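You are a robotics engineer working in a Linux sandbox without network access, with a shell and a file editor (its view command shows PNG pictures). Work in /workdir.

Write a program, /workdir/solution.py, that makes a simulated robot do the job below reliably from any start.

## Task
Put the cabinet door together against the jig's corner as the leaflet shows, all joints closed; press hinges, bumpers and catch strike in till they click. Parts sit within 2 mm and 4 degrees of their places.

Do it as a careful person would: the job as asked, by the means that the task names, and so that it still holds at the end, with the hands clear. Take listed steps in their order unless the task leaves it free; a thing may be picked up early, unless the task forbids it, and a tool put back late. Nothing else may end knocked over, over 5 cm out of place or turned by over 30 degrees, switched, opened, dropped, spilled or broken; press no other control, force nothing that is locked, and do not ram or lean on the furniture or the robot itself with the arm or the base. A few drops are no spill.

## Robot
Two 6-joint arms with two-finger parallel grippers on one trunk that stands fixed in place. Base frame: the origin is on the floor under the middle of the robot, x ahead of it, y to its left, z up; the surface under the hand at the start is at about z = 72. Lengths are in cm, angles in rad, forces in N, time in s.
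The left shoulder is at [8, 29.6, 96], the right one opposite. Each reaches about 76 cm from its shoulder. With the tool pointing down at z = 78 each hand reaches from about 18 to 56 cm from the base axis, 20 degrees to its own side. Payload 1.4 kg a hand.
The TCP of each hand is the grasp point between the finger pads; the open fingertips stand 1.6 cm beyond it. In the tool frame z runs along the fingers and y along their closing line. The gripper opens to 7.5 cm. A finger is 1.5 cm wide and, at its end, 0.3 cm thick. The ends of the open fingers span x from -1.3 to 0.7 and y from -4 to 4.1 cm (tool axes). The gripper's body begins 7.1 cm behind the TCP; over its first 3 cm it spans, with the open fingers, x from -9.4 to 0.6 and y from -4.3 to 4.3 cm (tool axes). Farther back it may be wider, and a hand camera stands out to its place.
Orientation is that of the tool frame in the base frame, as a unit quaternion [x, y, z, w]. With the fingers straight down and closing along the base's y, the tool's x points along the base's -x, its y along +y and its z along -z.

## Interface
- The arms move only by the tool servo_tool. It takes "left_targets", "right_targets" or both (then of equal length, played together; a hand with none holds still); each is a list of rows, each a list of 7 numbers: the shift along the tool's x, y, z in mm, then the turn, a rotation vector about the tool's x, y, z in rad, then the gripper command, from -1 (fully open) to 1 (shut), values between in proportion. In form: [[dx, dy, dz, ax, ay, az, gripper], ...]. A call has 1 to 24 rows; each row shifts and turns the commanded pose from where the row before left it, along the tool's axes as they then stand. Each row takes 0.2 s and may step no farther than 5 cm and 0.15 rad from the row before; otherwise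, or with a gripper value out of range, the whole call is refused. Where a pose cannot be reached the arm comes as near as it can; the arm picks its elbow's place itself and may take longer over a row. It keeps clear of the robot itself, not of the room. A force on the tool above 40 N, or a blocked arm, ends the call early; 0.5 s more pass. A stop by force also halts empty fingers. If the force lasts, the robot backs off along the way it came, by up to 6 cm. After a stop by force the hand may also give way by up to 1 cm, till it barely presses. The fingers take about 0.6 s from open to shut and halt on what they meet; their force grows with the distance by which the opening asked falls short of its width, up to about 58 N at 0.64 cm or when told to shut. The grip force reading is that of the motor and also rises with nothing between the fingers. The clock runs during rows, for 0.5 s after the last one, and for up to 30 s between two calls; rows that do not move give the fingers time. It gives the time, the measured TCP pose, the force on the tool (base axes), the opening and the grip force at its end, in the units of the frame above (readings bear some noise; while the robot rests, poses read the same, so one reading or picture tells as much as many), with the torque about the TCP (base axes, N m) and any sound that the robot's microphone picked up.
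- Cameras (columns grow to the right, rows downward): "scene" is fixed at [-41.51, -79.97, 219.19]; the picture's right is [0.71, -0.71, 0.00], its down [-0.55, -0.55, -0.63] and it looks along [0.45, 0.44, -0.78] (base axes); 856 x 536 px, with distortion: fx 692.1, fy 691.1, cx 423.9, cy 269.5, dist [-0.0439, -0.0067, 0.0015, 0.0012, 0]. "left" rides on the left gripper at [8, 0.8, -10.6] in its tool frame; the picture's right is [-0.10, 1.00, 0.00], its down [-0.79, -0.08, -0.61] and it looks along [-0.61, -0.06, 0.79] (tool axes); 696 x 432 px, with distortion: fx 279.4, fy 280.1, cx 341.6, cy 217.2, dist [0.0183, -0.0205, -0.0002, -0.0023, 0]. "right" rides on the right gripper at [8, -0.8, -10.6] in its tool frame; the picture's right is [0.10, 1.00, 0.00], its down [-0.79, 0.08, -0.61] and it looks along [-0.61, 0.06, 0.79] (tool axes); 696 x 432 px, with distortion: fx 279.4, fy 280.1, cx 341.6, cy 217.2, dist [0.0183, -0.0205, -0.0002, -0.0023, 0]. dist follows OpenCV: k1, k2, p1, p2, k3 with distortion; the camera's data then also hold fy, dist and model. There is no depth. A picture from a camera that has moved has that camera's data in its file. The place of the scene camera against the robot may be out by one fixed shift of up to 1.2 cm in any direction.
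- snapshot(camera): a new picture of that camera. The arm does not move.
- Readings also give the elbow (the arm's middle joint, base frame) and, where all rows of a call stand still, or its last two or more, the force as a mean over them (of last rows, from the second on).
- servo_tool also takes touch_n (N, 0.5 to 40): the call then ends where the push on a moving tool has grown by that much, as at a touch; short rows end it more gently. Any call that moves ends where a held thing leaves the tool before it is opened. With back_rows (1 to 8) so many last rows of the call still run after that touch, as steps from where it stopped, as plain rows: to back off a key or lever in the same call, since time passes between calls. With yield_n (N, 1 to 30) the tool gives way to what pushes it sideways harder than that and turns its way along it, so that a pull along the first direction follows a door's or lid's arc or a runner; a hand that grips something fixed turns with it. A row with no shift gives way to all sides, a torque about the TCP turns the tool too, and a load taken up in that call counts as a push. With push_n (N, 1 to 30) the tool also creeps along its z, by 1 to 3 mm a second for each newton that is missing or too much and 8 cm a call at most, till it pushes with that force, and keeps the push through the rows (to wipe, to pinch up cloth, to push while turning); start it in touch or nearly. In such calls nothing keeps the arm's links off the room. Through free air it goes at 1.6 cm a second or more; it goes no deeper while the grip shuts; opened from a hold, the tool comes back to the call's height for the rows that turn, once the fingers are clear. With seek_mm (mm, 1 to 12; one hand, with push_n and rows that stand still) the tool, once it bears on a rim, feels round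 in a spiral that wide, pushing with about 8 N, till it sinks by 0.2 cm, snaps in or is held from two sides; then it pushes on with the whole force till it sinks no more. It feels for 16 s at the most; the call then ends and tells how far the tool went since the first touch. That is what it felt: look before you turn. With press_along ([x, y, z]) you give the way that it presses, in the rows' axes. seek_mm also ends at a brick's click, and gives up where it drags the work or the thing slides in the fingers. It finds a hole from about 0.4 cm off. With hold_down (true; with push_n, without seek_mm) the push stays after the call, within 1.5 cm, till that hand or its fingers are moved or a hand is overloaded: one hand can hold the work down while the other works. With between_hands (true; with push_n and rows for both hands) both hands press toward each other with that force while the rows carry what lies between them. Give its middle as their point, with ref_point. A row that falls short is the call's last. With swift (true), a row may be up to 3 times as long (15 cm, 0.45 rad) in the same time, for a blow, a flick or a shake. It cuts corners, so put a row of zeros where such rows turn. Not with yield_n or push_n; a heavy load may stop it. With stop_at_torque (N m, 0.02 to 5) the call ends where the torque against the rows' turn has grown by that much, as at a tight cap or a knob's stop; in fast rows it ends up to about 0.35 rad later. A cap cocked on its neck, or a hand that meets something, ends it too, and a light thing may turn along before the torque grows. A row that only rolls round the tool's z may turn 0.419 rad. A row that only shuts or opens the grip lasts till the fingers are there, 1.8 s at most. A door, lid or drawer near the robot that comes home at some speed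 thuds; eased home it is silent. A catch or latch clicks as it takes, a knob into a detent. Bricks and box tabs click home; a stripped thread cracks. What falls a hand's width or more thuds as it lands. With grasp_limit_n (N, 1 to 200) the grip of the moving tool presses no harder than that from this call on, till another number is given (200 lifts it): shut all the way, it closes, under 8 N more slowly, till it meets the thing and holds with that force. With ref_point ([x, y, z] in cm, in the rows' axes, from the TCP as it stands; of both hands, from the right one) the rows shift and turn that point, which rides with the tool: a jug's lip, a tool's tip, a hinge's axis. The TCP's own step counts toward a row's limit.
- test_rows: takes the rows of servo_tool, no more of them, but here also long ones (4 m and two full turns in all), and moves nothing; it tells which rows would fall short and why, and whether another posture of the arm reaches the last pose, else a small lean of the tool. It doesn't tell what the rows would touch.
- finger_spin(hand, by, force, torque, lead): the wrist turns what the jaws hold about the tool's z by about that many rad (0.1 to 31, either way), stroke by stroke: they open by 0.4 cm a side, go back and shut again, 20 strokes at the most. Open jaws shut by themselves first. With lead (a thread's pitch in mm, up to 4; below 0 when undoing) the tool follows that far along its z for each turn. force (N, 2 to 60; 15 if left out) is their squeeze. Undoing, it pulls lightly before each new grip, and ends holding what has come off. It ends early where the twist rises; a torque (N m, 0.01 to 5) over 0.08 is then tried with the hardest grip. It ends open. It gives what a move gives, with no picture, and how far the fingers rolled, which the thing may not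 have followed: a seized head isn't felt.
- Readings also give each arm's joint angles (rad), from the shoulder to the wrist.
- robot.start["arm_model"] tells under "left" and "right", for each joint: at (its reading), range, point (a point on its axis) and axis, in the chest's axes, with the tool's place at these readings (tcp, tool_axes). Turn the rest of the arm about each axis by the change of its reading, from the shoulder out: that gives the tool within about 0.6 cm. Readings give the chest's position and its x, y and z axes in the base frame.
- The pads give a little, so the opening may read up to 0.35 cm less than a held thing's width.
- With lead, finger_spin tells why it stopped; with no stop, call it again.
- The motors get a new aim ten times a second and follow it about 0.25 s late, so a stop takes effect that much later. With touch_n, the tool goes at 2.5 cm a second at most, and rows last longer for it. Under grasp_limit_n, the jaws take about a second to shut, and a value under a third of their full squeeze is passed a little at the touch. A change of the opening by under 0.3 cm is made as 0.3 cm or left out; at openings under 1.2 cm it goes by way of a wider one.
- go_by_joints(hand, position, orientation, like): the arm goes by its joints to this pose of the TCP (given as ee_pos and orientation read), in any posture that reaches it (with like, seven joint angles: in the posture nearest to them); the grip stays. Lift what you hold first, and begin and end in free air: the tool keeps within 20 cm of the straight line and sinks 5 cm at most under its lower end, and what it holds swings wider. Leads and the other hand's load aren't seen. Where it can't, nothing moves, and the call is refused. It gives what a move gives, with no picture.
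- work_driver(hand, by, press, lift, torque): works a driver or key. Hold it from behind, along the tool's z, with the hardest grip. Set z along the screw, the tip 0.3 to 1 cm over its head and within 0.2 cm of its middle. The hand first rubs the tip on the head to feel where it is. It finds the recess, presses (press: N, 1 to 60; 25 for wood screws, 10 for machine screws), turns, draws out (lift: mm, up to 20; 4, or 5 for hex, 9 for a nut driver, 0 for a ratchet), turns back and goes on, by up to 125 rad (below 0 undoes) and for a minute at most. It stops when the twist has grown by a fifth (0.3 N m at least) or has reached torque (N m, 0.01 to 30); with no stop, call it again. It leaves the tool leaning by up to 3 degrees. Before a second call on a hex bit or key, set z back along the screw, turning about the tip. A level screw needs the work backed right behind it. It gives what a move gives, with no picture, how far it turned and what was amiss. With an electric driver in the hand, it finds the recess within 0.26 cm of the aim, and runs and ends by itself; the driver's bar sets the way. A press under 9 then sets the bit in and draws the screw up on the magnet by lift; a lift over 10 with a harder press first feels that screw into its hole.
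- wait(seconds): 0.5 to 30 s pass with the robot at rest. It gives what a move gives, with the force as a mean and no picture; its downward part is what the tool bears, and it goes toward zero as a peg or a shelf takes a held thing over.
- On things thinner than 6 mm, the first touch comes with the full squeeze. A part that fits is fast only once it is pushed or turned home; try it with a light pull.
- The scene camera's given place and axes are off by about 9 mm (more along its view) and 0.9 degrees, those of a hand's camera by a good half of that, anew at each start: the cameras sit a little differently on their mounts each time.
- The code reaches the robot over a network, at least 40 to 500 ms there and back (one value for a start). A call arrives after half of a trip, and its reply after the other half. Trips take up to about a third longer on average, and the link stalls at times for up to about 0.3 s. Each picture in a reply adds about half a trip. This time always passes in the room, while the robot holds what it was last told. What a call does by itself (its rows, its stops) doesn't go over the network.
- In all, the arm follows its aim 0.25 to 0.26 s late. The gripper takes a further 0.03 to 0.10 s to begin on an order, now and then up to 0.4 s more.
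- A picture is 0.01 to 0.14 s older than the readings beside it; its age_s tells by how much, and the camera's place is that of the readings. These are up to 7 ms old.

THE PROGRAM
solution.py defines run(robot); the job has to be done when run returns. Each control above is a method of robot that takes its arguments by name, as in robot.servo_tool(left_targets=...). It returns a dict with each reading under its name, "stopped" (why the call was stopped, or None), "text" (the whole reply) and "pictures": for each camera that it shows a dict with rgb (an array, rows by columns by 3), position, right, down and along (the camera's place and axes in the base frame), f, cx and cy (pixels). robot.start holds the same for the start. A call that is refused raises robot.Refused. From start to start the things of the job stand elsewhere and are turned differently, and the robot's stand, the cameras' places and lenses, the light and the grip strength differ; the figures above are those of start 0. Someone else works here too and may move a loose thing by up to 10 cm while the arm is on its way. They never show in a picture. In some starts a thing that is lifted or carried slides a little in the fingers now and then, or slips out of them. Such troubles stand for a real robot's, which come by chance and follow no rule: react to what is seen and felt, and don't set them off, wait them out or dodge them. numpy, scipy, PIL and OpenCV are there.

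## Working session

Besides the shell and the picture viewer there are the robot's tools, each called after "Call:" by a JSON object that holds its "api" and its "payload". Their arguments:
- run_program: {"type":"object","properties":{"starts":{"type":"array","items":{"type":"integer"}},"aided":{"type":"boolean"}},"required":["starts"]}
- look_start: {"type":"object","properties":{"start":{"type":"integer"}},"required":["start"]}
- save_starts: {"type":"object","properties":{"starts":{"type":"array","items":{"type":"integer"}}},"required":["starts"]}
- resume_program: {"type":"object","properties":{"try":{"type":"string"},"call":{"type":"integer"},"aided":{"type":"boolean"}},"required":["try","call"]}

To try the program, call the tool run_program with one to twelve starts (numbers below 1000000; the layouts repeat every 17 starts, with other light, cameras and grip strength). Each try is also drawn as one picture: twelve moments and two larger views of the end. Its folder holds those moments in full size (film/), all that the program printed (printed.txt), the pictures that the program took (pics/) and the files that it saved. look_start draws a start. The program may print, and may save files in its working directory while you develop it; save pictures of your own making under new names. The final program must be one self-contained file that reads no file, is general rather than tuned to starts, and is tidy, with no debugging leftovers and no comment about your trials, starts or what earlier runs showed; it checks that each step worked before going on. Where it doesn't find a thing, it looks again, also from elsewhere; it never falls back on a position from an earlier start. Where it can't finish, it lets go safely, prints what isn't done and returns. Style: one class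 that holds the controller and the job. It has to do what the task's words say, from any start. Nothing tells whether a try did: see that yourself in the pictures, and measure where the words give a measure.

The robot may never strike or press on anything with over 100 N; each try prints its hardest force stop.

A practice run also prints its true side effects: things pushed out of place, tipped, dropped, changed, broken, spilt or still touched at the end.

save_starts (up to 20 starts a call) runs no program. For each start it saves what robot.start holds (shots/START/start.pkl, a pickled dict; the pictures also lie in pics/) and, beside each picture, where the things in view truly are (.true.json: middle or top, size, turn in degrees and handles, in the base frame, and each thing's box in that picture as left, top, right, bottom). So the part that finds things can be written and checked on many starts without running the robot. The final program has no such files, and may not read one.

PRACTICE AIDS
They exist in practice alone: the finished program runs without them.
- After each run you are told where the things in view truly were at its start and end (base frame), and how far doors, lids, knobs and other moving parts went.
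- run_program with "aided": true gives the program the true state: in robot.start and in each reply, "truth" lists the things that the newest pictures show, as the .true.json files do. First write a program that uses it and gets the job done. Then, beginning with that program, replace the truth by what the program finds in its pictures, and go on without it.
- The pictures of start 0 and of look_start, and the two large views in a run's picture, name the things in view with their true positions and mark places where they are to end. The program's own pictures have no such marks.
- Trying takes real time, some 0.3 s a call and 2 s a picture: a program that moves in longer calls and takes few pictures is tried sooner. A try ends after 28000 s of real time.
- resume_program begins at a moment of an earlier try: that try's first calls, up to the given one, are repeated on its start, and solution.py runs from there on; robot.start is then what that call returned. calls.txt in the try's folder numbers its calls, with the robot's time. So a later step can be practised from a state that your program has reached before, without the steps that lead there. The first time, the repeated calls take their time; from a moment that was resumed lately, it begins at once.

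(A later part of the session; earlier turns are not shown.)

```bash
cd /workdir/dev/src; sed -n 400,700p 60_handle.py
```

```text
        self.set_fingers(0, arm)
        self.note(" closed", arm.opening, twist_between(tool, arm.tool))
        excess = arm.opening + 0.1 - step.width
        if not (abs(excess) < 1 if step.askew else (-0.14 if step.width == 1.4 else -0.35) < excess < 0.35):
            self.set_fingers(step.opening, arm)
            raise RuntimeError(f"the fingers missed the {kind.name}")
        arm.held, arm.grasp, arm.origin = thing, step.grasp @ pose(off[:3, 3] * (X + Z), rotvec(off) * Y), tool @ inv(step.grasp)
        if near_goal(thing):  # it has to come out of the grooves before it can rise
            out = pose(np.minimum((thing.goal - thing.pose)[:3, 3] - [1, 1.3, 0], 0) * (X + Y))
            arm.origin = out @ arm.origin
            self.move((arm, out @ arm.tool), pace=0.4)
        self.lift(arm, 4)
        self.check_grasp(arm)
        return True

    def check_grasp(self, arm):
        """Measures how the thing lies in the fingers. How far a small one is from the camera cannot be seen."""
        thing, zero = arm.held, np.zeros(3)
        size = length(thing.kind.points).max()
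        pivot = 0.08 if size > 2 else 0.05 * (1 - (arm.grasp[2, :3] @ RAY) ** 2)
        freedom = np.array([[*0.3 * np.cross(Y, RAY), *zero], [*min(0.3, size / 50) * RAY, *zero], [*0.03 * Y, *zero],
                            [*zero, *0.005 * X], [*zero, *pivot * Y], [*zero, *0.005 * Z]]) @ np.kron(np.eye(2), arm.tool[:3, :3].T)
        freedom = freedom @ carried(apply(arm.tool, [Z])[0], thing.pose[:3, 3]).T
        self.confirm(thing, [self.snapshot(arm)], freedom, least=0.55 if thing.kind is HINGE else None)
        arm.grasp = inv(thing.pose) @ arm.tool
        self.note(" in hand", arm.opening, arm.grasp[:3, 3])
        self.check_hold(arm)

    def release(self, arm):
        """Lets go of the held thing where it is, and lifts the hand clear."""
        self.relax(arm)
        thing, arm.held = arm.held, None
        self.set_fingers(arm.opening + 0.7, arm)
        self.lift(arm, np.clip(top_of(thing) - arm.tool[2, 3] + 3, 4, 6))

    def put(self, arm, place, slide=0):
        """Lays the held thing down. One that would tip over there is slid this far along x before it is let go."""
        thing = arm.held
        self.travel(arm, self.hover(arm, place @ arm.grasp, 3))
        self.check_grasp(arm)
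        if self.touch(arm, place @ arm.grasp) > 0.42 and slide:  # it has come down on its neighbour's edge
            self.note(" high", twist_between(place, thing.pose))
            self.touch(arm, pose(-0.35 * X) @ place @ arm.grasp)
        self.note(" put", twist_between(place, thing.pose))
        if slide:
            place = pose(slide * X) @ place
            self.relax(arm)
            tool = pose((place - thing.pose)[0, 3] * X) @ arm.tool
            self.move((arm, tool), pace=0.3)
            self.settle(arm, tool, 0.2)
            self.note(" slid on", twist_between(place, thing.pose))
        self.release(arm)
        thing.pose = nudged(place, twist_between(place, thing.pose) * [1, 1, 0, 0, 0, 1])

    def fetch(self, thing, goals, penalties, aside=False):
        """Takes a thing in a grasp that gets it to one of the goals, putting it down on the way as needed."""
        for count in range(8):
            points = apply(thing.pose, thing.kind.points)
            thing.pose = pose(max(under(self.relief(thing), points)[:, 0].min() - points[:, 2].min(), 0) * Z) @ thing.pose
            step = self.plan(thing, goals, penalties, aside)
            if step is None and thing.kind.rims is None:
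                step = self.plan(thing, goals, penalties, aside, np.arange(-60, 61, 10), 3)
            if step is None:
                self.loosen(thing, goals, count % 3 + (3.5 if thing.kind is HINGE else 1.5))
            elif self.pick(thing, step):
                if step.last or aside:
                    return step
                self.put(step.arm, step.release)
                if step.askew:
                    self.find_again(thing)
        raise RuntimeError(f"no hand gets the {thing.kind.name} to its place")

    def loosen(self, thing, goals, least):
        """Moves a thing that no hand can take to a goal, by at least this much, to the nearest place where one can."""
        kind, relief = thing.kind, self.relief(thing)
        grasps, costs, widths = grasps_of(kind, 7.5)
        shifts = np.multiply.outer(least + np.array([0, 1.5, 3.5, 6, 8.5]), apply(turned(Z, np.arange(0, 360, 22.5)), [X])).reshape(-1, 3)
        edge = apply(thing.pose, outline(kind))
        edge = edge[under(relief, edge)[:, 1] < edge[:, 2] + 0.5]
        swept = edge + np.multiply.outer(np.linspace(0.4, 1, 6), shifts)[:, :, None]
        ground = under(relief, edge)[:, 0].max()
        shifts = shifts[(under(relief, swept)[..., 1].max((0, 2)) < ground + 0.05) & (swept[-1, :, :, 0].min(1) > -30)]
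        tools, efforts = (thing.pose @ kind.turns)[:, None] @ grasps, []
        level = (np.abs(tools[..., 2, 1]) < 0.3) & (tools[..., 2, 2] < -0.4)
        for arm in self.arms:
            ends = awkwardness(arm, relief, (goals[:, None] @ kind.turns).reshape(-1, 1, 4, 4) @ grasps, widths[0] + 0.35)
            further = np.broadcast_to(costs + ends.min(0, initial=15), level.shape)[level]
            efforts.append(awkwardness(arm, relief, pose(shifts)[:, None] @ tools[level], widths[0] + 1.1) + further)
        if not len(shifts):
            raise RuntimeError(f"no hand gets at the {kind.name}")
        unease = np.min([length(to_ease(arm, thing.pose[:3, 3] + shifts)) for arm in self.arms], 0)
        efforts = np.minimum(np.min(efforts, (0, 2), initial=np.inf), 50 + unease / 2) + 0.6 * length(shifts)
        self.note(" loosen", np.sort(efforts)[:6], shifts[efforts.argsort()][:6, :2].round(1).tolist())
        self.drag(thing, shifts[efforts.argmin()])
        self.find_again(thing)

    # ------------------------------------------------------------ hardware

    def insert(self, step, stile, seat):
        """Feels the held part into its hole, a point in the stile's frame, by drawing it across toward the jig's corner.

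        Where it catches, it is rocked in under a rising push.
        """
        arm, thing, before = step.arm, step.arm.held, self.clicks
        tip, upright = thing.kind.points[:, 2].min() * Z, pose(turn=rotvec(inv(stile.pose) @ step.release))
        above = self.hover(arm, step.release @ arm.grasp, 3)
        if stile.kind is CATCH_STILE:
            self.travel(arm, above)
            self.gauge(stile, arm)
            shift_to(stile, pose(min((stile.goal - stile.pose)[1, 3] + 0.15, 0) * Y) @ stile.pose)  # it cannot be inside the fence
        self.travel(arm, above)
        self.check_grasp(arm)
        closing = unit((step.release @ arm.grasp)[:3, 1] * (X + Y))
        way, side, _ = turned(Z, np.clip((np.degrees(np.arctan2(closing[0], -closing[1])) + 45) % 180 - 45, 15, 75))[:3, :3].T
        frame, aim = stile.pose, np.zeros(3)

        def tool_at(shift, turn=(0, 0, 0)):
            return pose(shift + aim) @ frame @ pose(seat, turn) @ upright @ pose(-tip) @ arm.grasp

        def offset():
            return apply(thing.pose, [tip])[0] - apply(frame, [seat])[0]

        def depth():
            return level - apply(thing.pose, [tip])[0, 2]

        def rock_in():
            turns = np.radians([0 * Z, 5 * Z, -5 * Z, 3 * side, 3 * way, -3 * way, -3 * side, 0 * Z])
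            for push, turn in zip((3.5, 5, 6, 7, 7, 7, 7, 2.5), turns):
                if depth() > deep or self.clicks > before or push > 6 and depth() < 0.1:
                    return
                self.move((arm, tool_at(offset() - aim - 0.5 * Z, turn)), pace=0.4, force=0.3 * way - push * Z)
                self.note(" wiggled", push, offset() @ np.array([way, side, Z]).T, "%.2f" % depth())

        # The stile's level is felt first, where a peg cannot drop into the hole and doesn't hide it from the camera.
        spots = 1.4 * apply(turned(Z, np.arange(-120, 121, 30)), [X])[:, 0]
        tools = pose(spots) @ step.release @ arm.grasp
        spot = spots[np.argmin(spots @ tools[0, :3, 0] + 3 * (room(arm, self.relief(), tools, arm.opening) < 0.1))]
        self.touch(arm, tool_at(-0.9 * way if thing.kind is HINGE else spot))
        for attempt, aside in enumerate((0, 0, 0.15, -0.15, 0.3, 0, -0.3, 0.45, -0.45)):
            view = self.snapshot(arm)
            seen = self.refit(stile, [view], loose(0.4, 0.4, 0.5, 1))
            frame = frame if seen is None else seen
            if attempt == 0:
                thing.pose = pose(-offset()[2] * Z) @ thing.pose
                self.confirm(thing, [view], np.array([[*0.3 * np.cross(closing, Z), 0, 0, 0]]), reach=0.4)
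                arm.grasp, level = inv(thing.pose) @ arm.tool, apply(thing.pose, [tip])[0, 2]
                deep = np.clip(arm.tool[2, 3] + lowest(arm.tool, arm.opening) - level - 0.1, 0.13, -0.42 * tip[2])
                self.note(" sticks out", arm.tool[2, 3] + lowest(arm.tool, arm.opening) - level)
            start = aside * side - (0.35 if attempt < 2 else 0.7) * way
            self.note(" at", offset() @ np.array([way, side, Z]).T, "way", way, "turn", np.degrees(rotvec(thing.pose @ inv(frame @ upright))))
            self.relax(arm)
            self.move((arm, pose(0.6 * Z) @ arm.tool, tool_at(start + 0.5 * (side + way) + 1.2 * Z), tool_at(start + 0.5 * Z),
                       tool_at(start - 0.15 * Z)), pace=0.4)
            self.note(" touched", aside, offset() @ np.array([way, side, Z]).T, "%.2f" % depth())
            self.move((arm, tool_at(start - 0.3 * Z)), force=0.7 * way - 2 * Z)
            for drag in (1.3, 2, 3):
                self.move((arm, tool_at(start + drag * 0.45 * way - 0.45 * Z)), pace=0.1, force=drag * way - 2 * Z)
                self.note(" swept", offset() @ np.array([way, side, Z]).T, "%.2f" % depth())
                if depth() > 0.12 or drag > 1.3 and (offset() - start) @ way < 0.85:
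                    rock_in()
                if depth() > 0.12 or offset() @ way > 0.5:
                    break
            self.check_hold(arm)
            needed = min(deep, 0.22) if thing.kind is not HINGE else 0.5 if abs(offset() @ way) < 0.6 else 0.7
            if depth() > needed or self.clicks > before:
                shift_to(stile, pose(np.clip(offset(), -0.5, 0) * (X + Y)) @ stile.pose)
                return
            aim -= 0.5 * (offset() @ side - aside) * side
        raise RuntimeError(f"the {thing.kind.name} doesn't go into its hole")

    def bear_down(self, arm, tool):
        """Presses straight down at a pose, harder and harder till there is a click or the fingertips slip off.

        An arm that is long held far off its command counts as blocked, so the hardest push is a short one.
        A held part would slide in the fingers under that, so only bare fingertips give it.
        """
        before = self.clicks
        give = np.abs(bearing(arm, forward(arm.hand, joints_for(arm, tool)), Z) / STIFFNESS).max()
        for force in np.linspace(6, min(0.16 / give, 22 if arm.held else 30), 5):
            free = self.move((arm, tool), force=-force * Z)
            self.note(" press", round(force), twist_between(tool, arm.tool)[:3], self.reply[f"{arm.hand}_ft_force"])
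            if self.clicks > before or not free or not arm.held and arm.tool[2, 3] < tool[2, 3] - 0.5:
                return
        if not arm.held:
            self.play((arm, reachable_steps(arm.command, self.commands(arm, np.array([tool, tool]), -48 * Z)[[-1] * 8])))
            self.note(" jab", twist_between(tool, arm.tool)[:3], self.reply[f"{arm.hand}_ft_force"])

    def fingertips_on(self, thing, spots, attitudes=ATTITUDES, opening=0):
        """The hand that can best bear down on each of these spots of a thing, and its pose with the fingertips at the origin.

        Poses in which the thing was pressed before are shunned.
        """
        tips = apply(attitudes, finger_points(0, FINGER[:1], np.linspace(0, 1, 5)).reshape(-1, 3))
        weights = np.exp(-12 * (tips[..., 2:] - tips[..., 2:].min(1, keepdims=True)))
        pads = (tips * weights).sum(1) / weights.sum(1) * (X + Y) + np.outer(lowest(attitudes), Z)
        bases, relief = pose(-pads) @ attitudes, self.relief(thing)
        tools = pose(spots)[:, None] @ bases
        levers = length(apply(bases, [WRIST + LINKS[4]])[:, 0, :2])
        stale = sum(4 * np.exp(-2 * length(rotvec(bases @ inv(base))) ** 2) for base in thing.pressed)
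        costs = [(awkwardness(arm, relief, tools, opening) + 9 * (room(arm, relief - 9, pose([-1, 0, -5]) @ tools, 0) < 0.3)).max(0)
                 + levers + stale + 10 * attitudes[:, 2, 1] ** 2 + 3 * arm.parked + np.abs(joints_for(arm, tools[0]) - arm.joints).max(1)
                 for arm in self.arms]
        side, best = np.unravel_index(np.argmin(costs), np.shape(costs))
        self.note(" fingertips", side, attitudes[best][:3, 2].round(2), np.min(costs).round(1))
        if np.isinf(np.min(costs)):
            raise RuntimeError(f"no hand can bear down on the {thing.kind.name}")
        return self.arms[side], bases[best]

    def press(self, thing, shifts):
        """Presses a piece of hardware with the fingertips, at these shifts from its middle, till it clicks.

        They bear on its head, or on a hinge's plate either side of its arm.
        """
        if thing.kind is HINGE:
            top, attitudes, opening = [-0.6, 0, 0.4], aimed(0, 0, 0, *grid([0, 180], np.arange(-45, 61, 5)).T), 3.6
        else:
            top, attitudes, opening = (thing.kind.points[:, 2].max() + 0.2) * Z, ATTITUDES, 0
        before, spot = self.clicks, apply(thing.pose, [top])
        arm, base = self.fingertips_on(thing, spot, attitudes, opening)
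        thing.pressed.append(base)
        self.set_fingers(3.6, arm)
        height = min(top_of(thing) - spot[0, 2] + 4, 8)

        def approach():
            self.travel(arm, self.hover(arm, pose(spot[0]) @ base, height))
            self.move((arm, self.hover(arm, pose(spot[0]) @ base, 3)), pace=1)

        approach()
        frame = self.refit(thing, [self.snapshot(arm)], loose(0.3, 0.08, 0, 0))
        if frame is None:
            thing.home = self.refit(thing, self.look(spot[0], 20, 2), loose(0.4, 0.2, 0, 0), least=0.42) is not None
            if not thing.home:
                raise RuntimeError(f"the {thing.kind.name} isn't in its hole")
            frame = thing.pose
            approach()
        self.set_fingers(opening, arm)
        for tool in pose(spot + shifts + 0.85 * (frame - thing.pose)[:3, 3] * (X + Y) - 0.1 * Z) @ base:
            for _ in range(2):
                self.descend(arm, pose(-0.2 * Z) @ tool, 0.8)
                if length((arm.tool - tool)[:2] @ np.r_[FINGERTIP, 1]) < 0.15:
                    break
            self.bear_down(arm, pose(-0.3 * Z) @ tool)
            self.relax(arm)
            if self.clicks > before:
                break
        self.lift(arm, height)

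    def drag(self, thing, shift):
        """Draws a thing over the bench with the shut fingertips: pressed on a board's middle, or hooked over a piece of hardware."""
        kind, way = thing.kind, unit(shift)
        spot = apply(thing.pose, [kind.pieces[0].mean(0) + 0.8 * X * (kind is CATCH_STILE)])[0]
        top = under(grown(self.heights([thing])), spot)[4]
        if kind.rims is None:
            stroke = spot - 1.2 * way + np.outer([0, 0.5, 1], shift)
            stroke[:, 2], push = max(under(self.relief(thing), stroke)[:, 4].max() + 0.7, top - 1.6), 2
        else:
            stroke = spot + np.outer([0, 1], shift)
            stroke[:, 2], push = top, 6
        arm, base = self.fingertips_on(thing, stroke, np.concatenate([ATTITUDES, FLAT_ATTITUDES]))
        tool, before = pose([*stroke[0, :2], top]) @ base, apply(thing.pose, [kind.middle])[0]
        self.set_fingers(0, arm)
        self.travel(arm, self.hover(arm, tool, 3))
        if self.confirm(thing, [self.snapshot(arm)]):
            tool = pose((apply(thing.pose, [kind.middle])[0] - before) * (X + Y)) @ tool
        self.touch(arm, tool)
        start = arm.tool
        self.move((arm, pose(-0.4 * Z) @ start), force=-push * Z)
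        for pull in np.array([0.35, 0.6, 0.85]) * push:
            self.move((arm, pose(shift - 0.4 * Z) @ start), pace=0.5, force=pull * way - push * Z)
            self.note(" dragged", shift, twist_between(start, arm.tool))
            if (arm.tool - start)[:3, 3] @ way > length(shift) - 0.3:
                break
        self.move((arm, pose(-0.2 * Z) @ arm.tool), force=-0.7 * push * Z)
        self.relax(arm)
        shift_to(thing, pose((arm.tool - start)[:3, 3] * (X + Y)) @ thing.pose)
        self.lift(arm, 5)

    # ------------------------------------------------------------ pushing

    def behind(self, thing, way, travel):
        """Brings the shut fingertips down behind a board; returns the hand and the pose at which they would meet it."""
        kind, relief, around = thing.kind, self.relief(thing), self.relief()
        along, side = np.round(way @ thing.pose[:3, :3]), np.cross(Z, way)
        piece = min(kind.pieces, key=lambda piece: (piece @ along).min())
        face = apply(thing.pose, [along * (piece @ along).min()])[0]
        floor = max(under(around, face - 0.7 * way)[0], 0) + 0.3
        tips = apply(ATTITUDES, gripper_points(0)[0][:176]) + np.outer(floor - lowest(ATTITUDES), Z)[:, None]
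        ahead = np.where(tips[..., 2] < apply(thing.pose, piece)[:, 2].max() + 0.1, tips @ way, -9)
        lead, touching = ahead.max(1), ahead > ahead.max(1, keepdims=True) - 0.05
        middle = (tips @ side * touching).sum(1) / touching.sum(1)
        width = np.where(touching, tips @ side - middle[:, None], 0).max(1)
        overhang = lead - ahead.max(1, where=tips[..., 2] < floor + 0.4, initial=-9)
        asides = np.array([[0.3], [0.8]])
        tools = pose(face * (X + Y) - np.outer(lead, way) - np.outer(middle, side) + np.outer(floor - lowest(ATTITUDES), Z)
                     - asides[..., None] * (X + Y - np.abs(way))) @ ATTITUDES
        starts, ends = pose(-0.7 * way) @ tools, pose((travel - 0.8) * way) @ tools
        costs = np.array([awkwardness(arm, around, starts, 0) + awkwardness(arm, relief, ends, 0, 1) + 2 * arm.parked
                          + np.abs(joints_for(arm, starts) - arm.joints).max(-1) / 2 for arm in self.arms])
        costs += 4 * (1 + ATTITUDES[:, 2, 2]) + 20 * overhang - width + asides
        hand, *best = np.unravel_index(costs.argmin(), costs.shape)
        if np.isinf(costs.min()):
```

```bash
cd /workdir/dev/src; sed -n 700,940p 60_handle.py; cat 99_run.py
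```

```text
        if np.isinf(costs.min()):
            raise RuntimeError(f"no hand can push the {kind.name}")
        arm, tool = self.arms[hand], tools[tuple(best)]
        self.note(" push", kind.name, way, arm.hand, "cost", costs.min().round(1), "tool", tool[:3, 2], tool[:3, 0], "aside", best[0], "travel %.2f" % travel)
        self.set_fingers(0, arm)
        self.travel(arm, self.hover(arm, pose(-0.7 * way) @ tool, 3))
        self.descend(arm, pose(-0.7 * way) @ tool, 0.6)
        return arm, tool

    def push(self, thing, way, force, further=0.05):
        """Pushes a board along x or y to its goal: till it stands against this force, or with no force by sight."""
        start, travel = thing.pose, (thing.goal - thing.pose)[:3, 3] @ way
        if not force and travel < -0.2:
            return
        arm, tool = self.behind(thing, way, travel)
        end = pose(travel * way) @ tool

        def short():
            return (end - arm.tool)[:3] @ np.r_[FINGERTIP, 1] @ way

        if force:
            self.move((arm, end), pace=0.5, force=way)
            self.move((arm, end), force=force * way)
            self.note(" pushed", twist_between(end, arm.tool))
        else:
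            aim = pose(-0.45 * way) @ end
            self.move((arm, aim), pace=0.4)
            thing.pose = pose(max(travel - short(), 0) * way) @ start
            view, tip = self.snapshot(arm), apply(arm.tool, [FINGERTIP])[0]
            end = pose((further + (tip - apply(self.correction(view, tip), [tip])[0]) @ way) * way) @ end
            while 0.04 < short() and (aim - end)[:3, 3] @ way < 1.5:
                aim = pose(np.clip(0.7 * short(), 0.06, 0.4) * way) @ aim
                self.move((arm, aim), pace=0.4)
                self.note("  short %.2f" % short(), twist_between(aim, arm.tool)[:3])
        shift_to(thing, pose(max(travel - max(short(), 0), 0) * way + way[0] * (thing.goal - start)[2, 3] * Z) @ start)
        met = short() > -0.6
        self.move((arm, pose(-0.5 * way) @ arm.tool), pace=1)
        self.lift(arm, 4)
        side_on = thing.kind is RAIL and (arm.tool @ arm.mount)[1, 3] < -31.5  # the foot of its side then looks like its edge
        self.gauge(thing, arm if met and not side_on else None)

    # ------------------------------------------------------------ the steps of the job

    def let_go(self):
        """Frees the hands and lifts them; a held thing is laid down where it was taken from."""
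        for arm in self.arms:
            if arm.held and arm.opening > 0.5 and not arm.held.home:
                self.relax(arm)
                self.lift(arm, 4)
                self.put(arm, arm.origin)
            elif arm.held:
                self.release(arm)
            elif arm.tool[2, 3] < 8:
                self.relax(arm)
                self.lift(arm, 4)

    def attempt(self, step, thing, *details):
        """Does a step with a thing. If it fails, the hands let go, the thing is looked for, and the step begins anew."""
        for count in range(6):
            try:
                if count:
                    self.let_go()
                    if thing.home:
                        return
                    self.find_again(thing)
                return step(thing, *details)
            except self.troubles as error:
                self.note("FAILED", repr(error))
                if self.step and self.step.thing is thing:
                    thing.tried.append(self.step)
                if count == 5:
                    raise

    def choose(self, kind, goals):
        """Of the loose things of a kind, the one that lies on top and is the easiest to take to a goal."""
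        def effort(thing):
            step = self.plan(thing, goals, np.zeros(len(goals)))
            return (step.cost if step else 99) - 30 * top_of(thing) * (kind is PLANK)

        things = [thing for thing in self.all(kind) if not thing.home]
        return min(things, key=effort) if len(things) > 1 else things[0]

    def put_aside(self, thing):
        """Takes a piece of hardware off the jig."""
        _, stile, seat = next(row for row in SEATS if row[0] is thing.kind)
        goal = next(row[1] for row in DOOR if row[0] is stile) @ pose([seat])
        step = self.fetch(thing, goal, np.zeros(1), aside=True)
        self.put(step.arm, step.release)

    def seated(self, thing):
        """Whether a board is in its place; if it doesn't seem so, it is measured again from above."""
        def within():
            self.note("SEATED", thing.kind.name, twist_between(thing.goal, thing.pose) * np.repeat([1, 57], 3))
            play = 0.5 if thing.kind is PLANK else 0.3
            return (np.abs(twist_between(thing.goal, thing.pose)) < [play, play, 0.3, 0.1, 0.1, 0.04]).all()

        if not within():
            self.gauge(thing)
        return within()

    def fit_board(self, thing, offsets, pushes):
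        """Lays a board into the jig and pushes it home."""
        goal = thing.goal
        off = min(length(twist_between(goal, frame) * np.repeat([1, 15], 3)) for frame in thing.pose @ thing.kind.turns)
        if off > length(offsets[0]) + 0.5 or tilted(thing.pose) or (thing.pose - goal)[2, 3] > offsets[0][2] + 0.45:
            step = self.fetch(thing, pose(offsets) @ goal, np.arange(len(offsets)))
            self.put(step.arm, step.release, max(STRIPS[0][0, 0] + 0.6 - step.release[0, 3], 0) * (thing.kind is PLANK))
            self.gauge(thing, step.arm)
        thing.pose = min(thing.pose @ thing.kind.turns, key=lambda frame: length(rotvec(frame @ inv(goal))))
        for _ in range(2):
            for way, force in pushes:
                self.push(thing, way, force)
            if self.seated(thing):
                thing.pose, thing.home = goal, True
                return
        raise RuntimeError(f"the {thing.kind.name} doesn't go home")

    def mount(self, thing, stile, seat):
        """Puts a piece of hardware into its hole, unless it is there, and presses it till it clicks."""
        before = self.clicks
        try:
            if not thing.home:
                step = self.fetch(thing, pose([[0, 0, 0 if thing.kind is HINGE else 0.4]]) @ stile.pose @ pose(seat), np.zeros(1))
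                self.insert(step, stile, seat)
                thing.home = True
                if thing.kind is HINGE and self.clicks == before:
                    self.bear_down(step.arm, pose(-0.2 * Z) @ step.arm.tool)
                self.release(step.arm)
            thing.pose = stile.pose @ pose(seat)
            for shifts in PRESSES:
                if self.clicks == before:
                    self.press(thing, shifts)
        finally:
            if self.clicks > before:
                thing.home = thing.clicked = True

    def clear_jig(self):
        for thing in self.things[2:]:
            if thing.kind in HARDWARE and near_jig(apply(thing.pose, thing.kind.points), 0):
                self.attempt(self.put_aside, thing)

    def build(self):
        for kind, goal, offsets, pushes in DOOR[sum(thing.home for thing in self.things):]:
            thing = self.choose(kind, pose(offsets) @ goal)
            thing.goal = goal
            self.attempt(self.fit_board, thing, offsets, pushes)
            if len(self.anchors) < 3:
                self.anchors.append(thing)
            self.checkpoint(f"b{sum(thing.home for thing in self.things)}")

    def fit_hardware(self):
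        """Mounts all hardware. While a click is lacking, or one piece was heard to pop out, they are pressed again."""
        fittings = []
        for kind, stile, seat in SEATS[sum(len(thing.riders) for thing in self.things):]:
            stile = self.all(stile)[0]
            thing = self.choose(kind, stile.pose @ pose([seat]))
            fittings.append((thing, stile, np.array(seat)))
            self.attempt(self.mount, *fittings[-1])
            thing.pose = stile.pose @ pose(seat)
            stile.riders.append(thing)
            self.checkpoint(f"h{sum(len(thing.riders) for thing in self.things)}")
        for each, (thing, *place) in itertools.product((False, False, True), fittings):
            if self.clicks - self.pops < len(SEATS) and (each or not thing.clicked):
                self.attempt(self.mount, thing, *place)

    def checkpoint(self, name):
        pass

    def close_up(self):
        """Pushes the frame together again, as fitting the hardware may have drawn it apart, and measures it."""
        hinge_stile, catch_stile = self.all(HINGE_STILE) + self.all(CATCH_STILE)
        for _ in range(3):
            try:
                self.gauge(catch_stile)
                if not self.seated(catch_stile):
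                    self.gauge(hinge_stile)
                for stile, way in ((hinge_stile, Y), (catch_stile, Y), (catch_stile, X)):
                    self.push(stile, way, 5)
                rail = min(self.all(RAIL), key=lambda rail: rail.pose[1, 3])
                self.gauge(rail)
                for further in (0.05, 0.15, 0.25):
                    if rail.pose[1, 3] < rail.goal[1, 3] - 0.12:
                        self.push(rail, Y, 0, further)
                if all(map(self.seated, (hinge_stile, rail, catch_stile))):
                    return
            except self.troubles as error:
                self.note("FAILED", repr(error))
                self.let_go()
        raise RuntimeError("the frame's joints don't stay closed")

    def park(self, arm):
        side = HANDS[arm.hand]
        self.go(arm, base_of(arm) @ aimed(26, 50 * side, 92, 35 * side))
        arm.parked = True

    def leave(self):
        """Frees the hands after a failure. What cannot be laid back is lowered onto whatever is under it."""
        with contextlib.suppress(*self.troubles):
            self.let_go()
        for arm in self.arms:
            with contextlib.suppress(*self.troubles):
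                if arm.held:
                    points = apply(arm.held.pose, outline(arm.held.kind))
                    self.touch(arm, pose((under(self.relief(), points)[:, 0] - points[:, 2]).max() * Z) @ arm.tool)
                    self.release(arm)

    def run(self):
        try:
            self.calibrate_cameras()
            self.calibrate_arms()
            self.survey()
            self.checkpoint("cal")
            self.clear_jig()
            self.checkpoint("clear")
            self.build()
            self.fit_hardware()
            self.close_up()
            if self.clicks - self.pops < len(SEATS):
                raise RuntimeError("not all of the hardware was heard to click in")
            print("The door is together, and its hardware has clicked in.")
        except self.troubles as error:
            missing = [kind.name for kind in (*BOARDS, *HARDWARE)]
            for thing in self.things:
                if thing.clicked if thing.kind.rims is None else thing.home:
                    missing.remove(thing.kind.name)
            print(f"Not done: {error}. Still to be fitted: {', '.join(missing) or 'nothing'}.")
            self.checkpoint("x")
            self.leave()
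        self.checkpoint("end")
        for arm in self.arms:
            with contextlib.suppress(*self.troubles):
                self.park(arm)


def run(robot):
    DoorJob(robot).run()
```

```bash
cd /workdir/dev/src; cat 00_head.py 15_parts.py 25_fit.py
```

```text
"""Puts the plank door together in its jig and presses its hardware in.

Lengths are in cm. A pose is a 4 x 4 matrix in the base frame; most functions also take stacks of them.
The arms' readings are a few degrees off, so the job begins by calibrating both arms and their cameras
from pictures. Every part is then found in pictures, carried, pushed home and measured again.
"""
import contextlib
import itertools
from types import SimpleNamespace

import cv2
import numpy as np
from scipy import linalg, ndimage, optimize, sparse
from scipy.sparse.csgraph import connected_components
from scipy.spatial import ConvexHull
from scipy.spatial.transform import Rotation

X, Y, Z = np.eye(3)


# ---------------------------------------------------------------- poses

def pose(shift=(0, 0, 0), turn=(0, 0, 0)):
    """The pose with this position and rotation vector."""
    shift, turn = np.broadcast_arrays(np.asarray(shift, float), np.asarray(turn, float))
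    frame = np.zeros(shift.shape[:-1] + (4, 4))
    frame[..., :3, :3] = Rotation.from_rotvec(np.array(turn).reshape(-1, 3)).as_matrix().reshape(shift.shape + (3,))
    frame[..., :3, 3] = shift
    frame[..., 3, 3] = 1
    return frame


def turned(axis, degrees):
    return pose(turn=np.multiply.outer(np.radians(degrees), axis))


def inv(frame):
    back = np.zeros_like(frame)
    back[..., :3, :3] = np.swapaxes(frame[..., :3, :3], -1, -2)
    back[..., :3, 3:] = -back[..., :3, :3] @ frame[..., :3, 3:]
    back[..., 3, 3] = 1
    return back


def apply(frame, points):
    return np.asarray(points) @ np.swapaxes(frame[..., :3, :3], -1, -2) + frame[..., None, :3, 3]


def rotvec(frame):
    return Rotation.from_matrix(frame[..., :3, :3].reshape(-1, 3, 3)).as_rotvec().reshape(frame.shape[:-2] + (3,))


def nudged(frame, twist):
    """The pose shifted and turned about its own origin, both in base axes."""
    moved = pose(turn=twist[..., 3:]) @ frame
    moved[..., :3, 3] = frame[..., :3, 3] + twist[..., :3]
    return moved


def twist_between(start, end):
    return np.concatenate([end[..., :3, 3] - start[..., :3, 3], rotvec(end @ inv(start))], -1)


def carried(start, end):
    """The matrix that turns a twist about one point into the same twist about another."""
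    return np.block([[np.eye(3), np.cross(end - start, np.eye(3))], [np.zeros((3, 3)), np.eye(3)]])


def length(vectors):
    return np.linalg.norm(vectors, axis=-1)


def unit(vectors):
    return vectors / np.maximum(length(vectors), 1e-9)[..., None]


def grid(*axes):
    """All combinations of the given coordinates, one to a row."""
    return np.stack(np.meshgrid(*axes, indexing="ij"), -1).reshape(-1, len(axes)).astype(float)


# ---------------------------------------------------------------- the parts
# The jig's frame is the world: its origin is the inner corner on the plate, x runs to the far fence, y to the left one.

BENCH = -0.6
TABLE, WOOD, WHITE, PLATE, METAL, RUBBER = range(6)


def box(x, y, z, bevel=0.0):
    cuts = (1 - np.eye(3)) * bevel if bevel else np.zeros((1, 3))
    return np.concatenate([grid(*([low + cut, high - cut] for (low, high), cut in zip((x, y, z), row))) for row in cuts])


def lathe(profile, x=0.0, y=0.0, sides=16):
    """Points round an upright axis; the profile lists radii and heights."""
    angles = np.arange(sides) * 2 * np.pi / sides
    return np.array([[x + r * np.cos(angle), y - r * np.sin(angle), z] for r, z in profile for angle in angles])


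def rim(corners, closed=True, spacing=0.45, trim=0.25):
    """Points and directions along a polygon's sides. Seen from above, the light face lies to their left."""
    corners, rows = np.asarray(corners, float), []
    for start, end in zip(corners[:None if closed else -1], np.roll(corners, -1, 0)):
        span = length(end - start)
        places = np.linspace(trim, span - trim, int(span / spacing) + 1) if span > 3 * trim else [span / 2]
        rows += [[start + (end - start) * place / span, (end - start) / span] for place in places]
    return np.array(rows)


def top_rim(piece):
    (x0, y0, _), (x1, y1, z) = piece.min(0), piece.max(0)
    return rim([[x0, y0, z], [x1, y0, z], [x1, y1, z], [x0, y1, z]])


def shape(name, colour, pieces, rests=(0,), rims=None, turns=(0,), lengthwise=0 * X, marks=(), **more):
    """A kind of thing: convex pieces, the tilts about its y at which it rests, and the turns that leave it the same."""
    points = np.concatenate(pieces)
    rests = np.array([pose(-apply(tilt, points)[:, 2].min() * Z) @ tilt for tilt in turned(Y, rests)])
    faces = [np.unique(ConvexHull(piece).equations.round(5), axis=0) for piece in pieces]
    return SimpleNamespace(name=name, colour=colour, pieces=pieces, faces=faces, points=points, rests=rests, rims=rims,
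                           middle=(points.min(0) + points.max(0)) / 2, turns=turned(Z, turns), lengthwise=lengthwise,
                           marks=np.array(marks), **more)


def board(name, colour, size, holes=(), tongue=None):
    """A flat part with holes (x, y, radius) in its top.

    Its marks tell which way round it lies: they are spots in its holes, or where its groove cuts into its tongue.
    """
    half = np.array(size) / 2
    pieces = [box(*np.column_stack([-half, half]))]
    rims = [top_rim(pieces[0])] + [rim(lathe([(r, half[2])], x, y, 24 if r > 1 else 8)) for x, y, r in holes]
    marks = [[x + np.sign(x) * (r - 0.4), y, half[2]] for x, y, r in holes]
    if tongue is not None:
        pieces.append(tongue)
        marks += [[end * (half[0] + 0.38), 0.35 - half[1], tongue[:, 2].max()] for end in (-1, 1)]
    return shape(name, colour, pieces, rims=np.concatenate(rims), turns=(0,) if marks else (0, 180), half=half,
                 marks=marks, lengthwise=np.eye(3)[half.argmax()])


HINGE_STILE = board("hinge stile", WOOD, (5.5, 28, 1.9),
                    holes=[hole for y in (-8, 8) for hole in ((0.5, y, 1.75), (-0.45, y - 2.35, 0.4), (-0.45, y + 2.35, 0.4))])
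CATCH_STILE = board("catch stile", WOOD, (5.5, 28, 1.9), holes=[(-1, y, 0.41) for y in (-11.5, 0, 11.5)])
RAIL = board("rail", WOOD, (12, 5, 1.9), tongue=box((-6.7, 6.7), (-1.75, 2.5), (-0.3, 0.3)))
PLANK = board("plank", WHITE, (4.4, 19.4, 0.6))
BLOCK = board("block", WOOD, (2.5, 13, 1.5))
HINGE = shape("hinge", METAL, rests=(0, -105), pieces=[
    lathe([(1.53, -1.2), (1.73, -0.95), (1.73, 0)]), lathe([(1.88, 0), (1.88, 0.1)]), box((-1.9, 0.3), (-3.1, 3.1), (0, 0.1)),
    *(lathe([(0.28, -1), (0.39, -0.8), (0.39, 0)], -0.95, y, 8) for y in (-2.35, 2.35)),
    box((0.27, 0.95), (-0.64, 0.64), (0, 2)), box((-0.1, 1.3), (-0.85, 0.85), (1.5, 6.6), 0.12)])
BUMPER = shape("bumper", RUBBER, rests=(-90, 180, 0), turns=np.arange(-90, 90, 15), pieces=[
    lathe([(0.7, 0), (0.7, 0.85), (0.5, 1.1)]), lathe([(0.3, -0.9), (0.4, -0.75), (0.4, 0)])])
STRIKE = shape("catch strike", METAL, rests=(0, -90, 180, -54), turns=np.arange(-90, 90, 15), pieces=[
    lathe([(0.9, 0), (0.9, 0.93), (0.84, 1)]), lathe([(0.32, -0.8), (0.4, -0.68), (0.4, 0)])])
STRIPS = [box((-16.72, -6.3), (y - 0.6, y + 0.6), (0, 0.62)) for y in (-9, -19)]
FENCES = [box((0, 1.5), (-30.5, 1.5), (0, 1.2)), box((-26.5, 0), (0, 1.5), (0, 1.2))]
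RACK = [box((x - 0.5, x + 0.5), (-53.7, -33.5), (BENCH, 0.3)) for x in (-10.2, -22.2)] + [box((-22, -10), (-34.5, -33.5), (BENCH, 0.3))]
JIG = shape("jig", PLATE, [box((-26.5, 1.5), (-30.5, 1.5), (BENCH, 0)), *STRIPS, *FENCES, *RACK], rims=np.concatenate(
    [*map(top_rim, STRIPS), rim([[-0.5, -30.5, 0], [-26.5, -30.5, 0], [-26.5, -0.5, 0]], False),
     rim([[0.07, -0.5, 0], [0.07, -29.5, 0]], False)]))
LEAN = np.array([0.47, 0, 0.883])
LEAFLET = shape("leaflet", WHITE, [np.concatenate([grid(np.linspace(-21.3, 21.3, 9), np.linspace(0, 30, 7), [-0.3]) @ [Y, LEAN, X],
                                                   grid([5, 10, 15, 19], [-21.3, 21.3], [0, 0.3])])],
                rims=rim([21 * Y + 14 * LEAN, 21 * Y, -21 * Y, -21 * Y + 14 * LEAN], False))
BOARDS = HINGE_STILE, CATCH_STILE, RAIL, RAIL, PLANK, PLANK, PLANK
HARDWARE = HINGE, HINGE, BUMPER, BUMPER, STRIKE
LOOK_ALIKE = {WOOD: [WOOD], WHITE: [WHITE], METAL: [WHITE, METAL, RUBBER], RUBBER: [METAL, RUBBER]}


# The boards in the leaflet's order: each one's place, where it may be let go from there, and the pushes that take it home.
# The grooves are deeper than the planks need, so a push of no force is stopped by sight; each plank moves the last one on.
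DOOR = [(HINGE_STILE, pose([-2.75, -14, 0.95]), grid([-4.75, -6.75, -8.75], [-1.4], [0.62]), [(Y, 5), (X, 5), (Y, 5)]),
        (RAIL, pose([-11.5, -2.5, 0.95]), [[-1.8, -1, 0]], [(Y, 5), (X, 5)]),
        (PLANK, pose([-7.25, -14, 0.92]), [[-1.75, -2.6, 0]], [(Y, 3), (X, 0)]),
        (PLANK, pose([-11.58, -14, 0.92]), [[-1.45, -2.6, 0]], [(Y, 3), (X, 0)]),
        (PLANK, pose([-15.9, -14, 0.92]), [[-0.55, -2.9, 0]], [(X, 0), (Y, 3), (X, 0)]),
        (RAIL, pose([-11.5, -25.6, 0.95], np.pi * Z), [[-1.7, -1.6, 0]], [(X, 4), (Y, 0), (X, 5)]),
        (CATCH_STILE, pose([-20.25, -14, 0.95]), [[-1.55, -1.3, 0]], [(Y, 5), (X, 5)])]
# The hardware in the leaflet's order: the stile that takes it, and the mouth of its hole there.
SEATS = [(HINGE, HINGE_STILE, [0.5, 8, 0.95]), (HINGE, HINGE_STILE, [0.5, -8, 0.95]), (STRIKE, CATCH_STILE, [-1, 0, 0.95]),
         (BUMPER, CATCH_STILE, [-1, 11.5, 0.95]), (BUMPER, CATCH_STILE, [-1, -11.5, 0.95])]
# Where the fingertips bear on it, from its middle, in two rounds: a push that is off the peg's line jams it.
PRESSES = np.array([[0 * X, 0.25 * X, -0.25 * X], [0 * Y, 0.25 * Y, -0.25 * Y]])


def thing_at(kind, frame):
    return SimpleNamespace(kind=kind, pose=frame, riders=[], tried=[], pressed=[], goal=None, home=False, clicked=False)


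def top_of(thing):
    return apply(thing.pose, thing.kind.points)[:, 2].max()


def near_goal(thing):
    return thing.goal is not None and length((thing.goal - thing.pose)[:2, 3]) < 3


def near_jig(points, margin):
    """Whether any of these points is over the jig's plate or within a margin of it."""
    plate = JIG.pieces[0][:, :2]
    return (np.abs(points[..., :2] - plate.mean(0)) < np.ptp(plate, axis=0) / 2 + margin).all(-1).any(-1)


def shift_to(thing, frame):
    """Gives a thing a new pose; the hardware that sits in it goes along."""
    for rider in thing.riders:
        rider.pose = frame @ inv(thing.pose) @ rider.pose
    thing.pose = frame
# ---------------------------------------------------------------- fitting a part's edges to pictures

def silhouette(view, pieces, local):
    """Points and directions, in the part's frame, along the outline of its convex pieces at this pose."""
    flats = [pixels(view, apply(local, piece)) for piece in pieces]
    hulls = [cv2.convexHull(flat, clockwise=True, returnPoints=False)[:, 0] for flat in flats]
    rows = []
    for i, (piece, flat, hull) in enumerate(zip(pieces, flats, hulls)):
        ring = np.append(hull, hull[0])
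        travelled = np.r_[0, np.cumsum(length(np.diff(flat[ring], axis=0)))]
        marks = np.arange(1, travelled[-1], max(3, travelled[-1] / 60))
        side = np.searchsorted(travelled, marks) - 1
        direction = np.diff(piece[ring], axis=0)[side]
        points = piece[ring[side]] + direction * ((marks - travelled[side]) / np.diff(travelled)[side])[:, None]
        spots, outside = pixels(view, apply(local, points)), np.ones(len(points), bool)
        for j, other in enumerate(hulls):
            if j != i:
                corners = flats[j][other]
                inward = unit(np.roll(corners, -1, 0) - corners)[:, ::-1] * [1, -1]
                outside &= ((spots[:, None] - corners) * inward).sum(2).min(1) < -1
        rows.append(np.stack([points, unit(direction)], 1)[outside])
    return np.concatenate(rows)


def sharp_rims(kind, frame, view):
    """The rims of the jig or a board but for those above a side that the camera sees, whose foot could be taken for them."""
    points, directions = np.moveaxis(kind.rims, 1, 0)
    facing = (unit((inv(frame) @ view.pose)[:3, 3] - points) * np.cross(Z, directions)).sum(1)
    if kind.colour == PLATE:
        return kind.rims[(facing < 0) | (points[:, 2] > 0) | (points[:, 0] > 0)]
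    return kind.rims[(facing > -0.05) | (np.abs(points[:, :2]) < kind.half[:2] - 0.01).all(1)]


def edge_matches(view, kind, frame, reach):
    """Looks across each visible edge of the model, this many cm either way, for steps in the picture's tones.

    Returns the edges, their pixels and outward normals, and for each its steps' offsets and strengths.
    """
    local = inv(view.pose) @ frame
    edges = silhouette(view, kind.pieces, local) if kind.rims is None else kind.rims
    edges = edges[project(view, apply(frame, edges[:, 0]))[1]]
    spots = pixels(view, apply(local, edges[:, 0]))
    along = unit(pixels(view, apply(local, edges[:, 0] + 0.05 * edges[:, 1])) - spots)
    normals = along[:, ::-1] * [-1, 1]
    span = np.clip(reach * view.lens[0, 0] / length(local[:3, 3]), 3, 24)
    offsets = np.arange(-round(span) - 1, round(span) + 1.1, 0.5)
    lines = spots[:, None] + normals[:, None] * offsets[:, None]
    profile = np.mean([sample(view.tones, lines + along[:, None] * k) for k in (-1.2, 0, 1.2)], 0, np.float32)
    steps = (profile[:, :-3] - profile[:, 3:]) / 1.5
    # The lens blurs in linear light, so an edge lies nearer to its bright side than the steepest step does.
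    light = profile[:, :-3, 0] + profile[:, 3:, 0]
    steps[..., 0] *= 1.1 * light / (ndimage.maximum_filter1d(light, 11) + 1)
    slope = np.maximum(steps @ TINTS[kind.colour], 0.4 * length(steps))
    before, peak, after = slope[:, :-2], slope[:, 1:-1], slope[:, 2:]
    strength = peak ** 3 / (peak ** 3 + 8 ** 3) * (peak >= before) * (peak > after)
    strength *= sample(view.clear, lines[:, 2:-3], cv2.INTER_NEAREST)
    if kind.rims is not None:
        strength[:, 1:] *= np.cumprod(1 - 0.6 * strength, 1)[:, :-1]
    found = offsets[2:-3] + 0.25 + 0.25 * np.clip((after - before) / (2 * peak - before - after + 1e-6), -1, 1)
    return edges, spots, normals, found, strength


def edge_equations(view, frame, matches, blur):
    """Normal equations for the twist that takes the frame's edges to their matches, and which are there already."""
    edges, spots, normals, found, strength = matches
    points = apply(frame, edges[:, 0])
    local = apply(inv(view.pose), points)
    scale = view.lens[0, 0] / length(local)[:, None]
    gaps = found - ((pixels(view, local) - spots) * normals).sum(1, keepdims=True)
    likely = strength * np.exp(-0.5 * (gaps / np.maximum(blur * scale, 0.8)) ** 2)
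    weight = likely.sum(1) / (likely.sum(1) + 0.1) / (1 + (0.06 * scale[:, 0]) ** 2)
    error = (likely * gaps).sum(1) / (likely.sum(1) + 1e-9)
    across = np.column_stack([normals, -(normals * local[:, :2]).sum(1) / local[:, 2]]) @ view.pose[:3, :3].T
    rows = np.column_stack([across, np.cross(points - frame[:3, 3], across)]) * view.lens[0, 0] / local[:, 2:]
    hits = np.minimum(2 * (strength * (np.abs(gaps) < np.maximum(1.2, 0.07 * scale))).sum(1), 1)
    return rows.T * weight @ rows, rows.T @ (weight * error), hits


def stages(reach):
    """How far edges are looked for, and how widely their matches are then weighed, from coarse to fine."""
    return (reach, np.array([0.6, 0.4, 0.25]) * reach), (reach / 2, np.array([0.15, 0.08, 0.05]) * reach), (0.15, [0.02] * 2)


def fit_edges(kind, guess, views, freedom, reach=0.6):
    """The pose near the guess at which the model's edges lie on the pictures', and the share of them that do.

    The rows of freedom are the twists by which the guess may be off. A board's long sides fit even where it has slid
    along them, so the share is no more than its ends and holes allow.
    """
    state = np.zeros(len(freedom))
    for span, blurs in stages(reach):
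        matches = [edge_matches(view, kind, nudged(guess, state @ freedom), span) for view in views]
        for blur in blurs:
            frame = nudged(guess, state @ freedom)
            normal, drive, hits = zip(*(edge_equations(view, frame, *pair, blur) for view, *pair in zip(views, matches)))
            normal = freedom @ sum(normal) @ freedom.T + np.eye(len(state))
            state = state + np.linalg.solve(normal, freedom @ sum(drive) - state)
    hits, edges = np.concatenate(hits), np.concatenate([match[0] for match in matches])
    ends = hits[np.abs(edges[:, 1] @ kind.lengthwise) < 0.7]
    return nudged(guess, state @ freedom), min(hits.sum() / (len(hits) + 5), 0.2 + (ends.sum() + 1) / (len(ends) + 1))


def best_fit(kind, guesses, views, freedom, reach):
    return max((fit_edges(kind, guess, views, freedom, reach) for guess in guesses), key=lambda fit: fit[1])


def consensus(kind, guess, views, freedom):
    """The mean of the fits to each view alone, and their least share; that is 0 if they differ by more than the views' errors."""
    frames, shares = zip(*(fit_edges(kind, guess, [view], freedom) for view in views))
    twists = twist_between(guess, np.array(frames))
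    return nudged(guess, twists.mean(0)), min(shares) * (length(np.ptp(twists, axis=0) * np.repeat([1, 8], 3)) < 0.45)


def loose(shift, height, tilt, yaw):
    """How far a pose may be off: level shift and height in cm, tilt and yaw in degrees."""
    return np.diag([shift, shift, height, *np.radians([tilt, tilt, yaw])])


def registration(views, prior, information, things):
    """The calibration state that also puts the edges of things (kind, pose, freedom) where the views show them."""
    ends = np.cumsum([len(prior)] + [len(freedom) for _, _, freedom in things])
    information = linalg.block_diag(information, np.eye(ends[-1] - ends[0]))
    state = prior = np.r_[prior, np.zeros(ends[-1] - ends[0])]
    columns = np.eye(len(state))
    for span, blurs in stages(0.5):
        matches = {}
        for blur in blurs:
            cameras, slopes = modelled_cameras(views, state[:ends[0]])
            normal, drive = information.copy(), information @ (prior - state)
            for (i, view), (j, (kind, guess, freedom)) in itertools.product(enumerate(views), enumerate(things)):
                own = freedom.T @ columns[ends[j]:ends[j + 1]]
                view.pose, frame = cameras[i], nudged(guess, own @ state)
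                if (i, j) not in matches:
                    matches[i, j] = edge_matches(view, kind, frame, span)
                square, pull, _ = edge_equations(view, frame, matches[i, j], blur)
                rows = own - carried(view.pose[:3, 3], frame[:3, 3]) @ slopes[6 * i:6 * i + 6] @ columns[:ends[0]]
                normal += rows.T @ square @ rows
                drive += rows.T @ pull
            state = state + np.linalg.solve(normal, drive)
    return state[:ends[0]]
```

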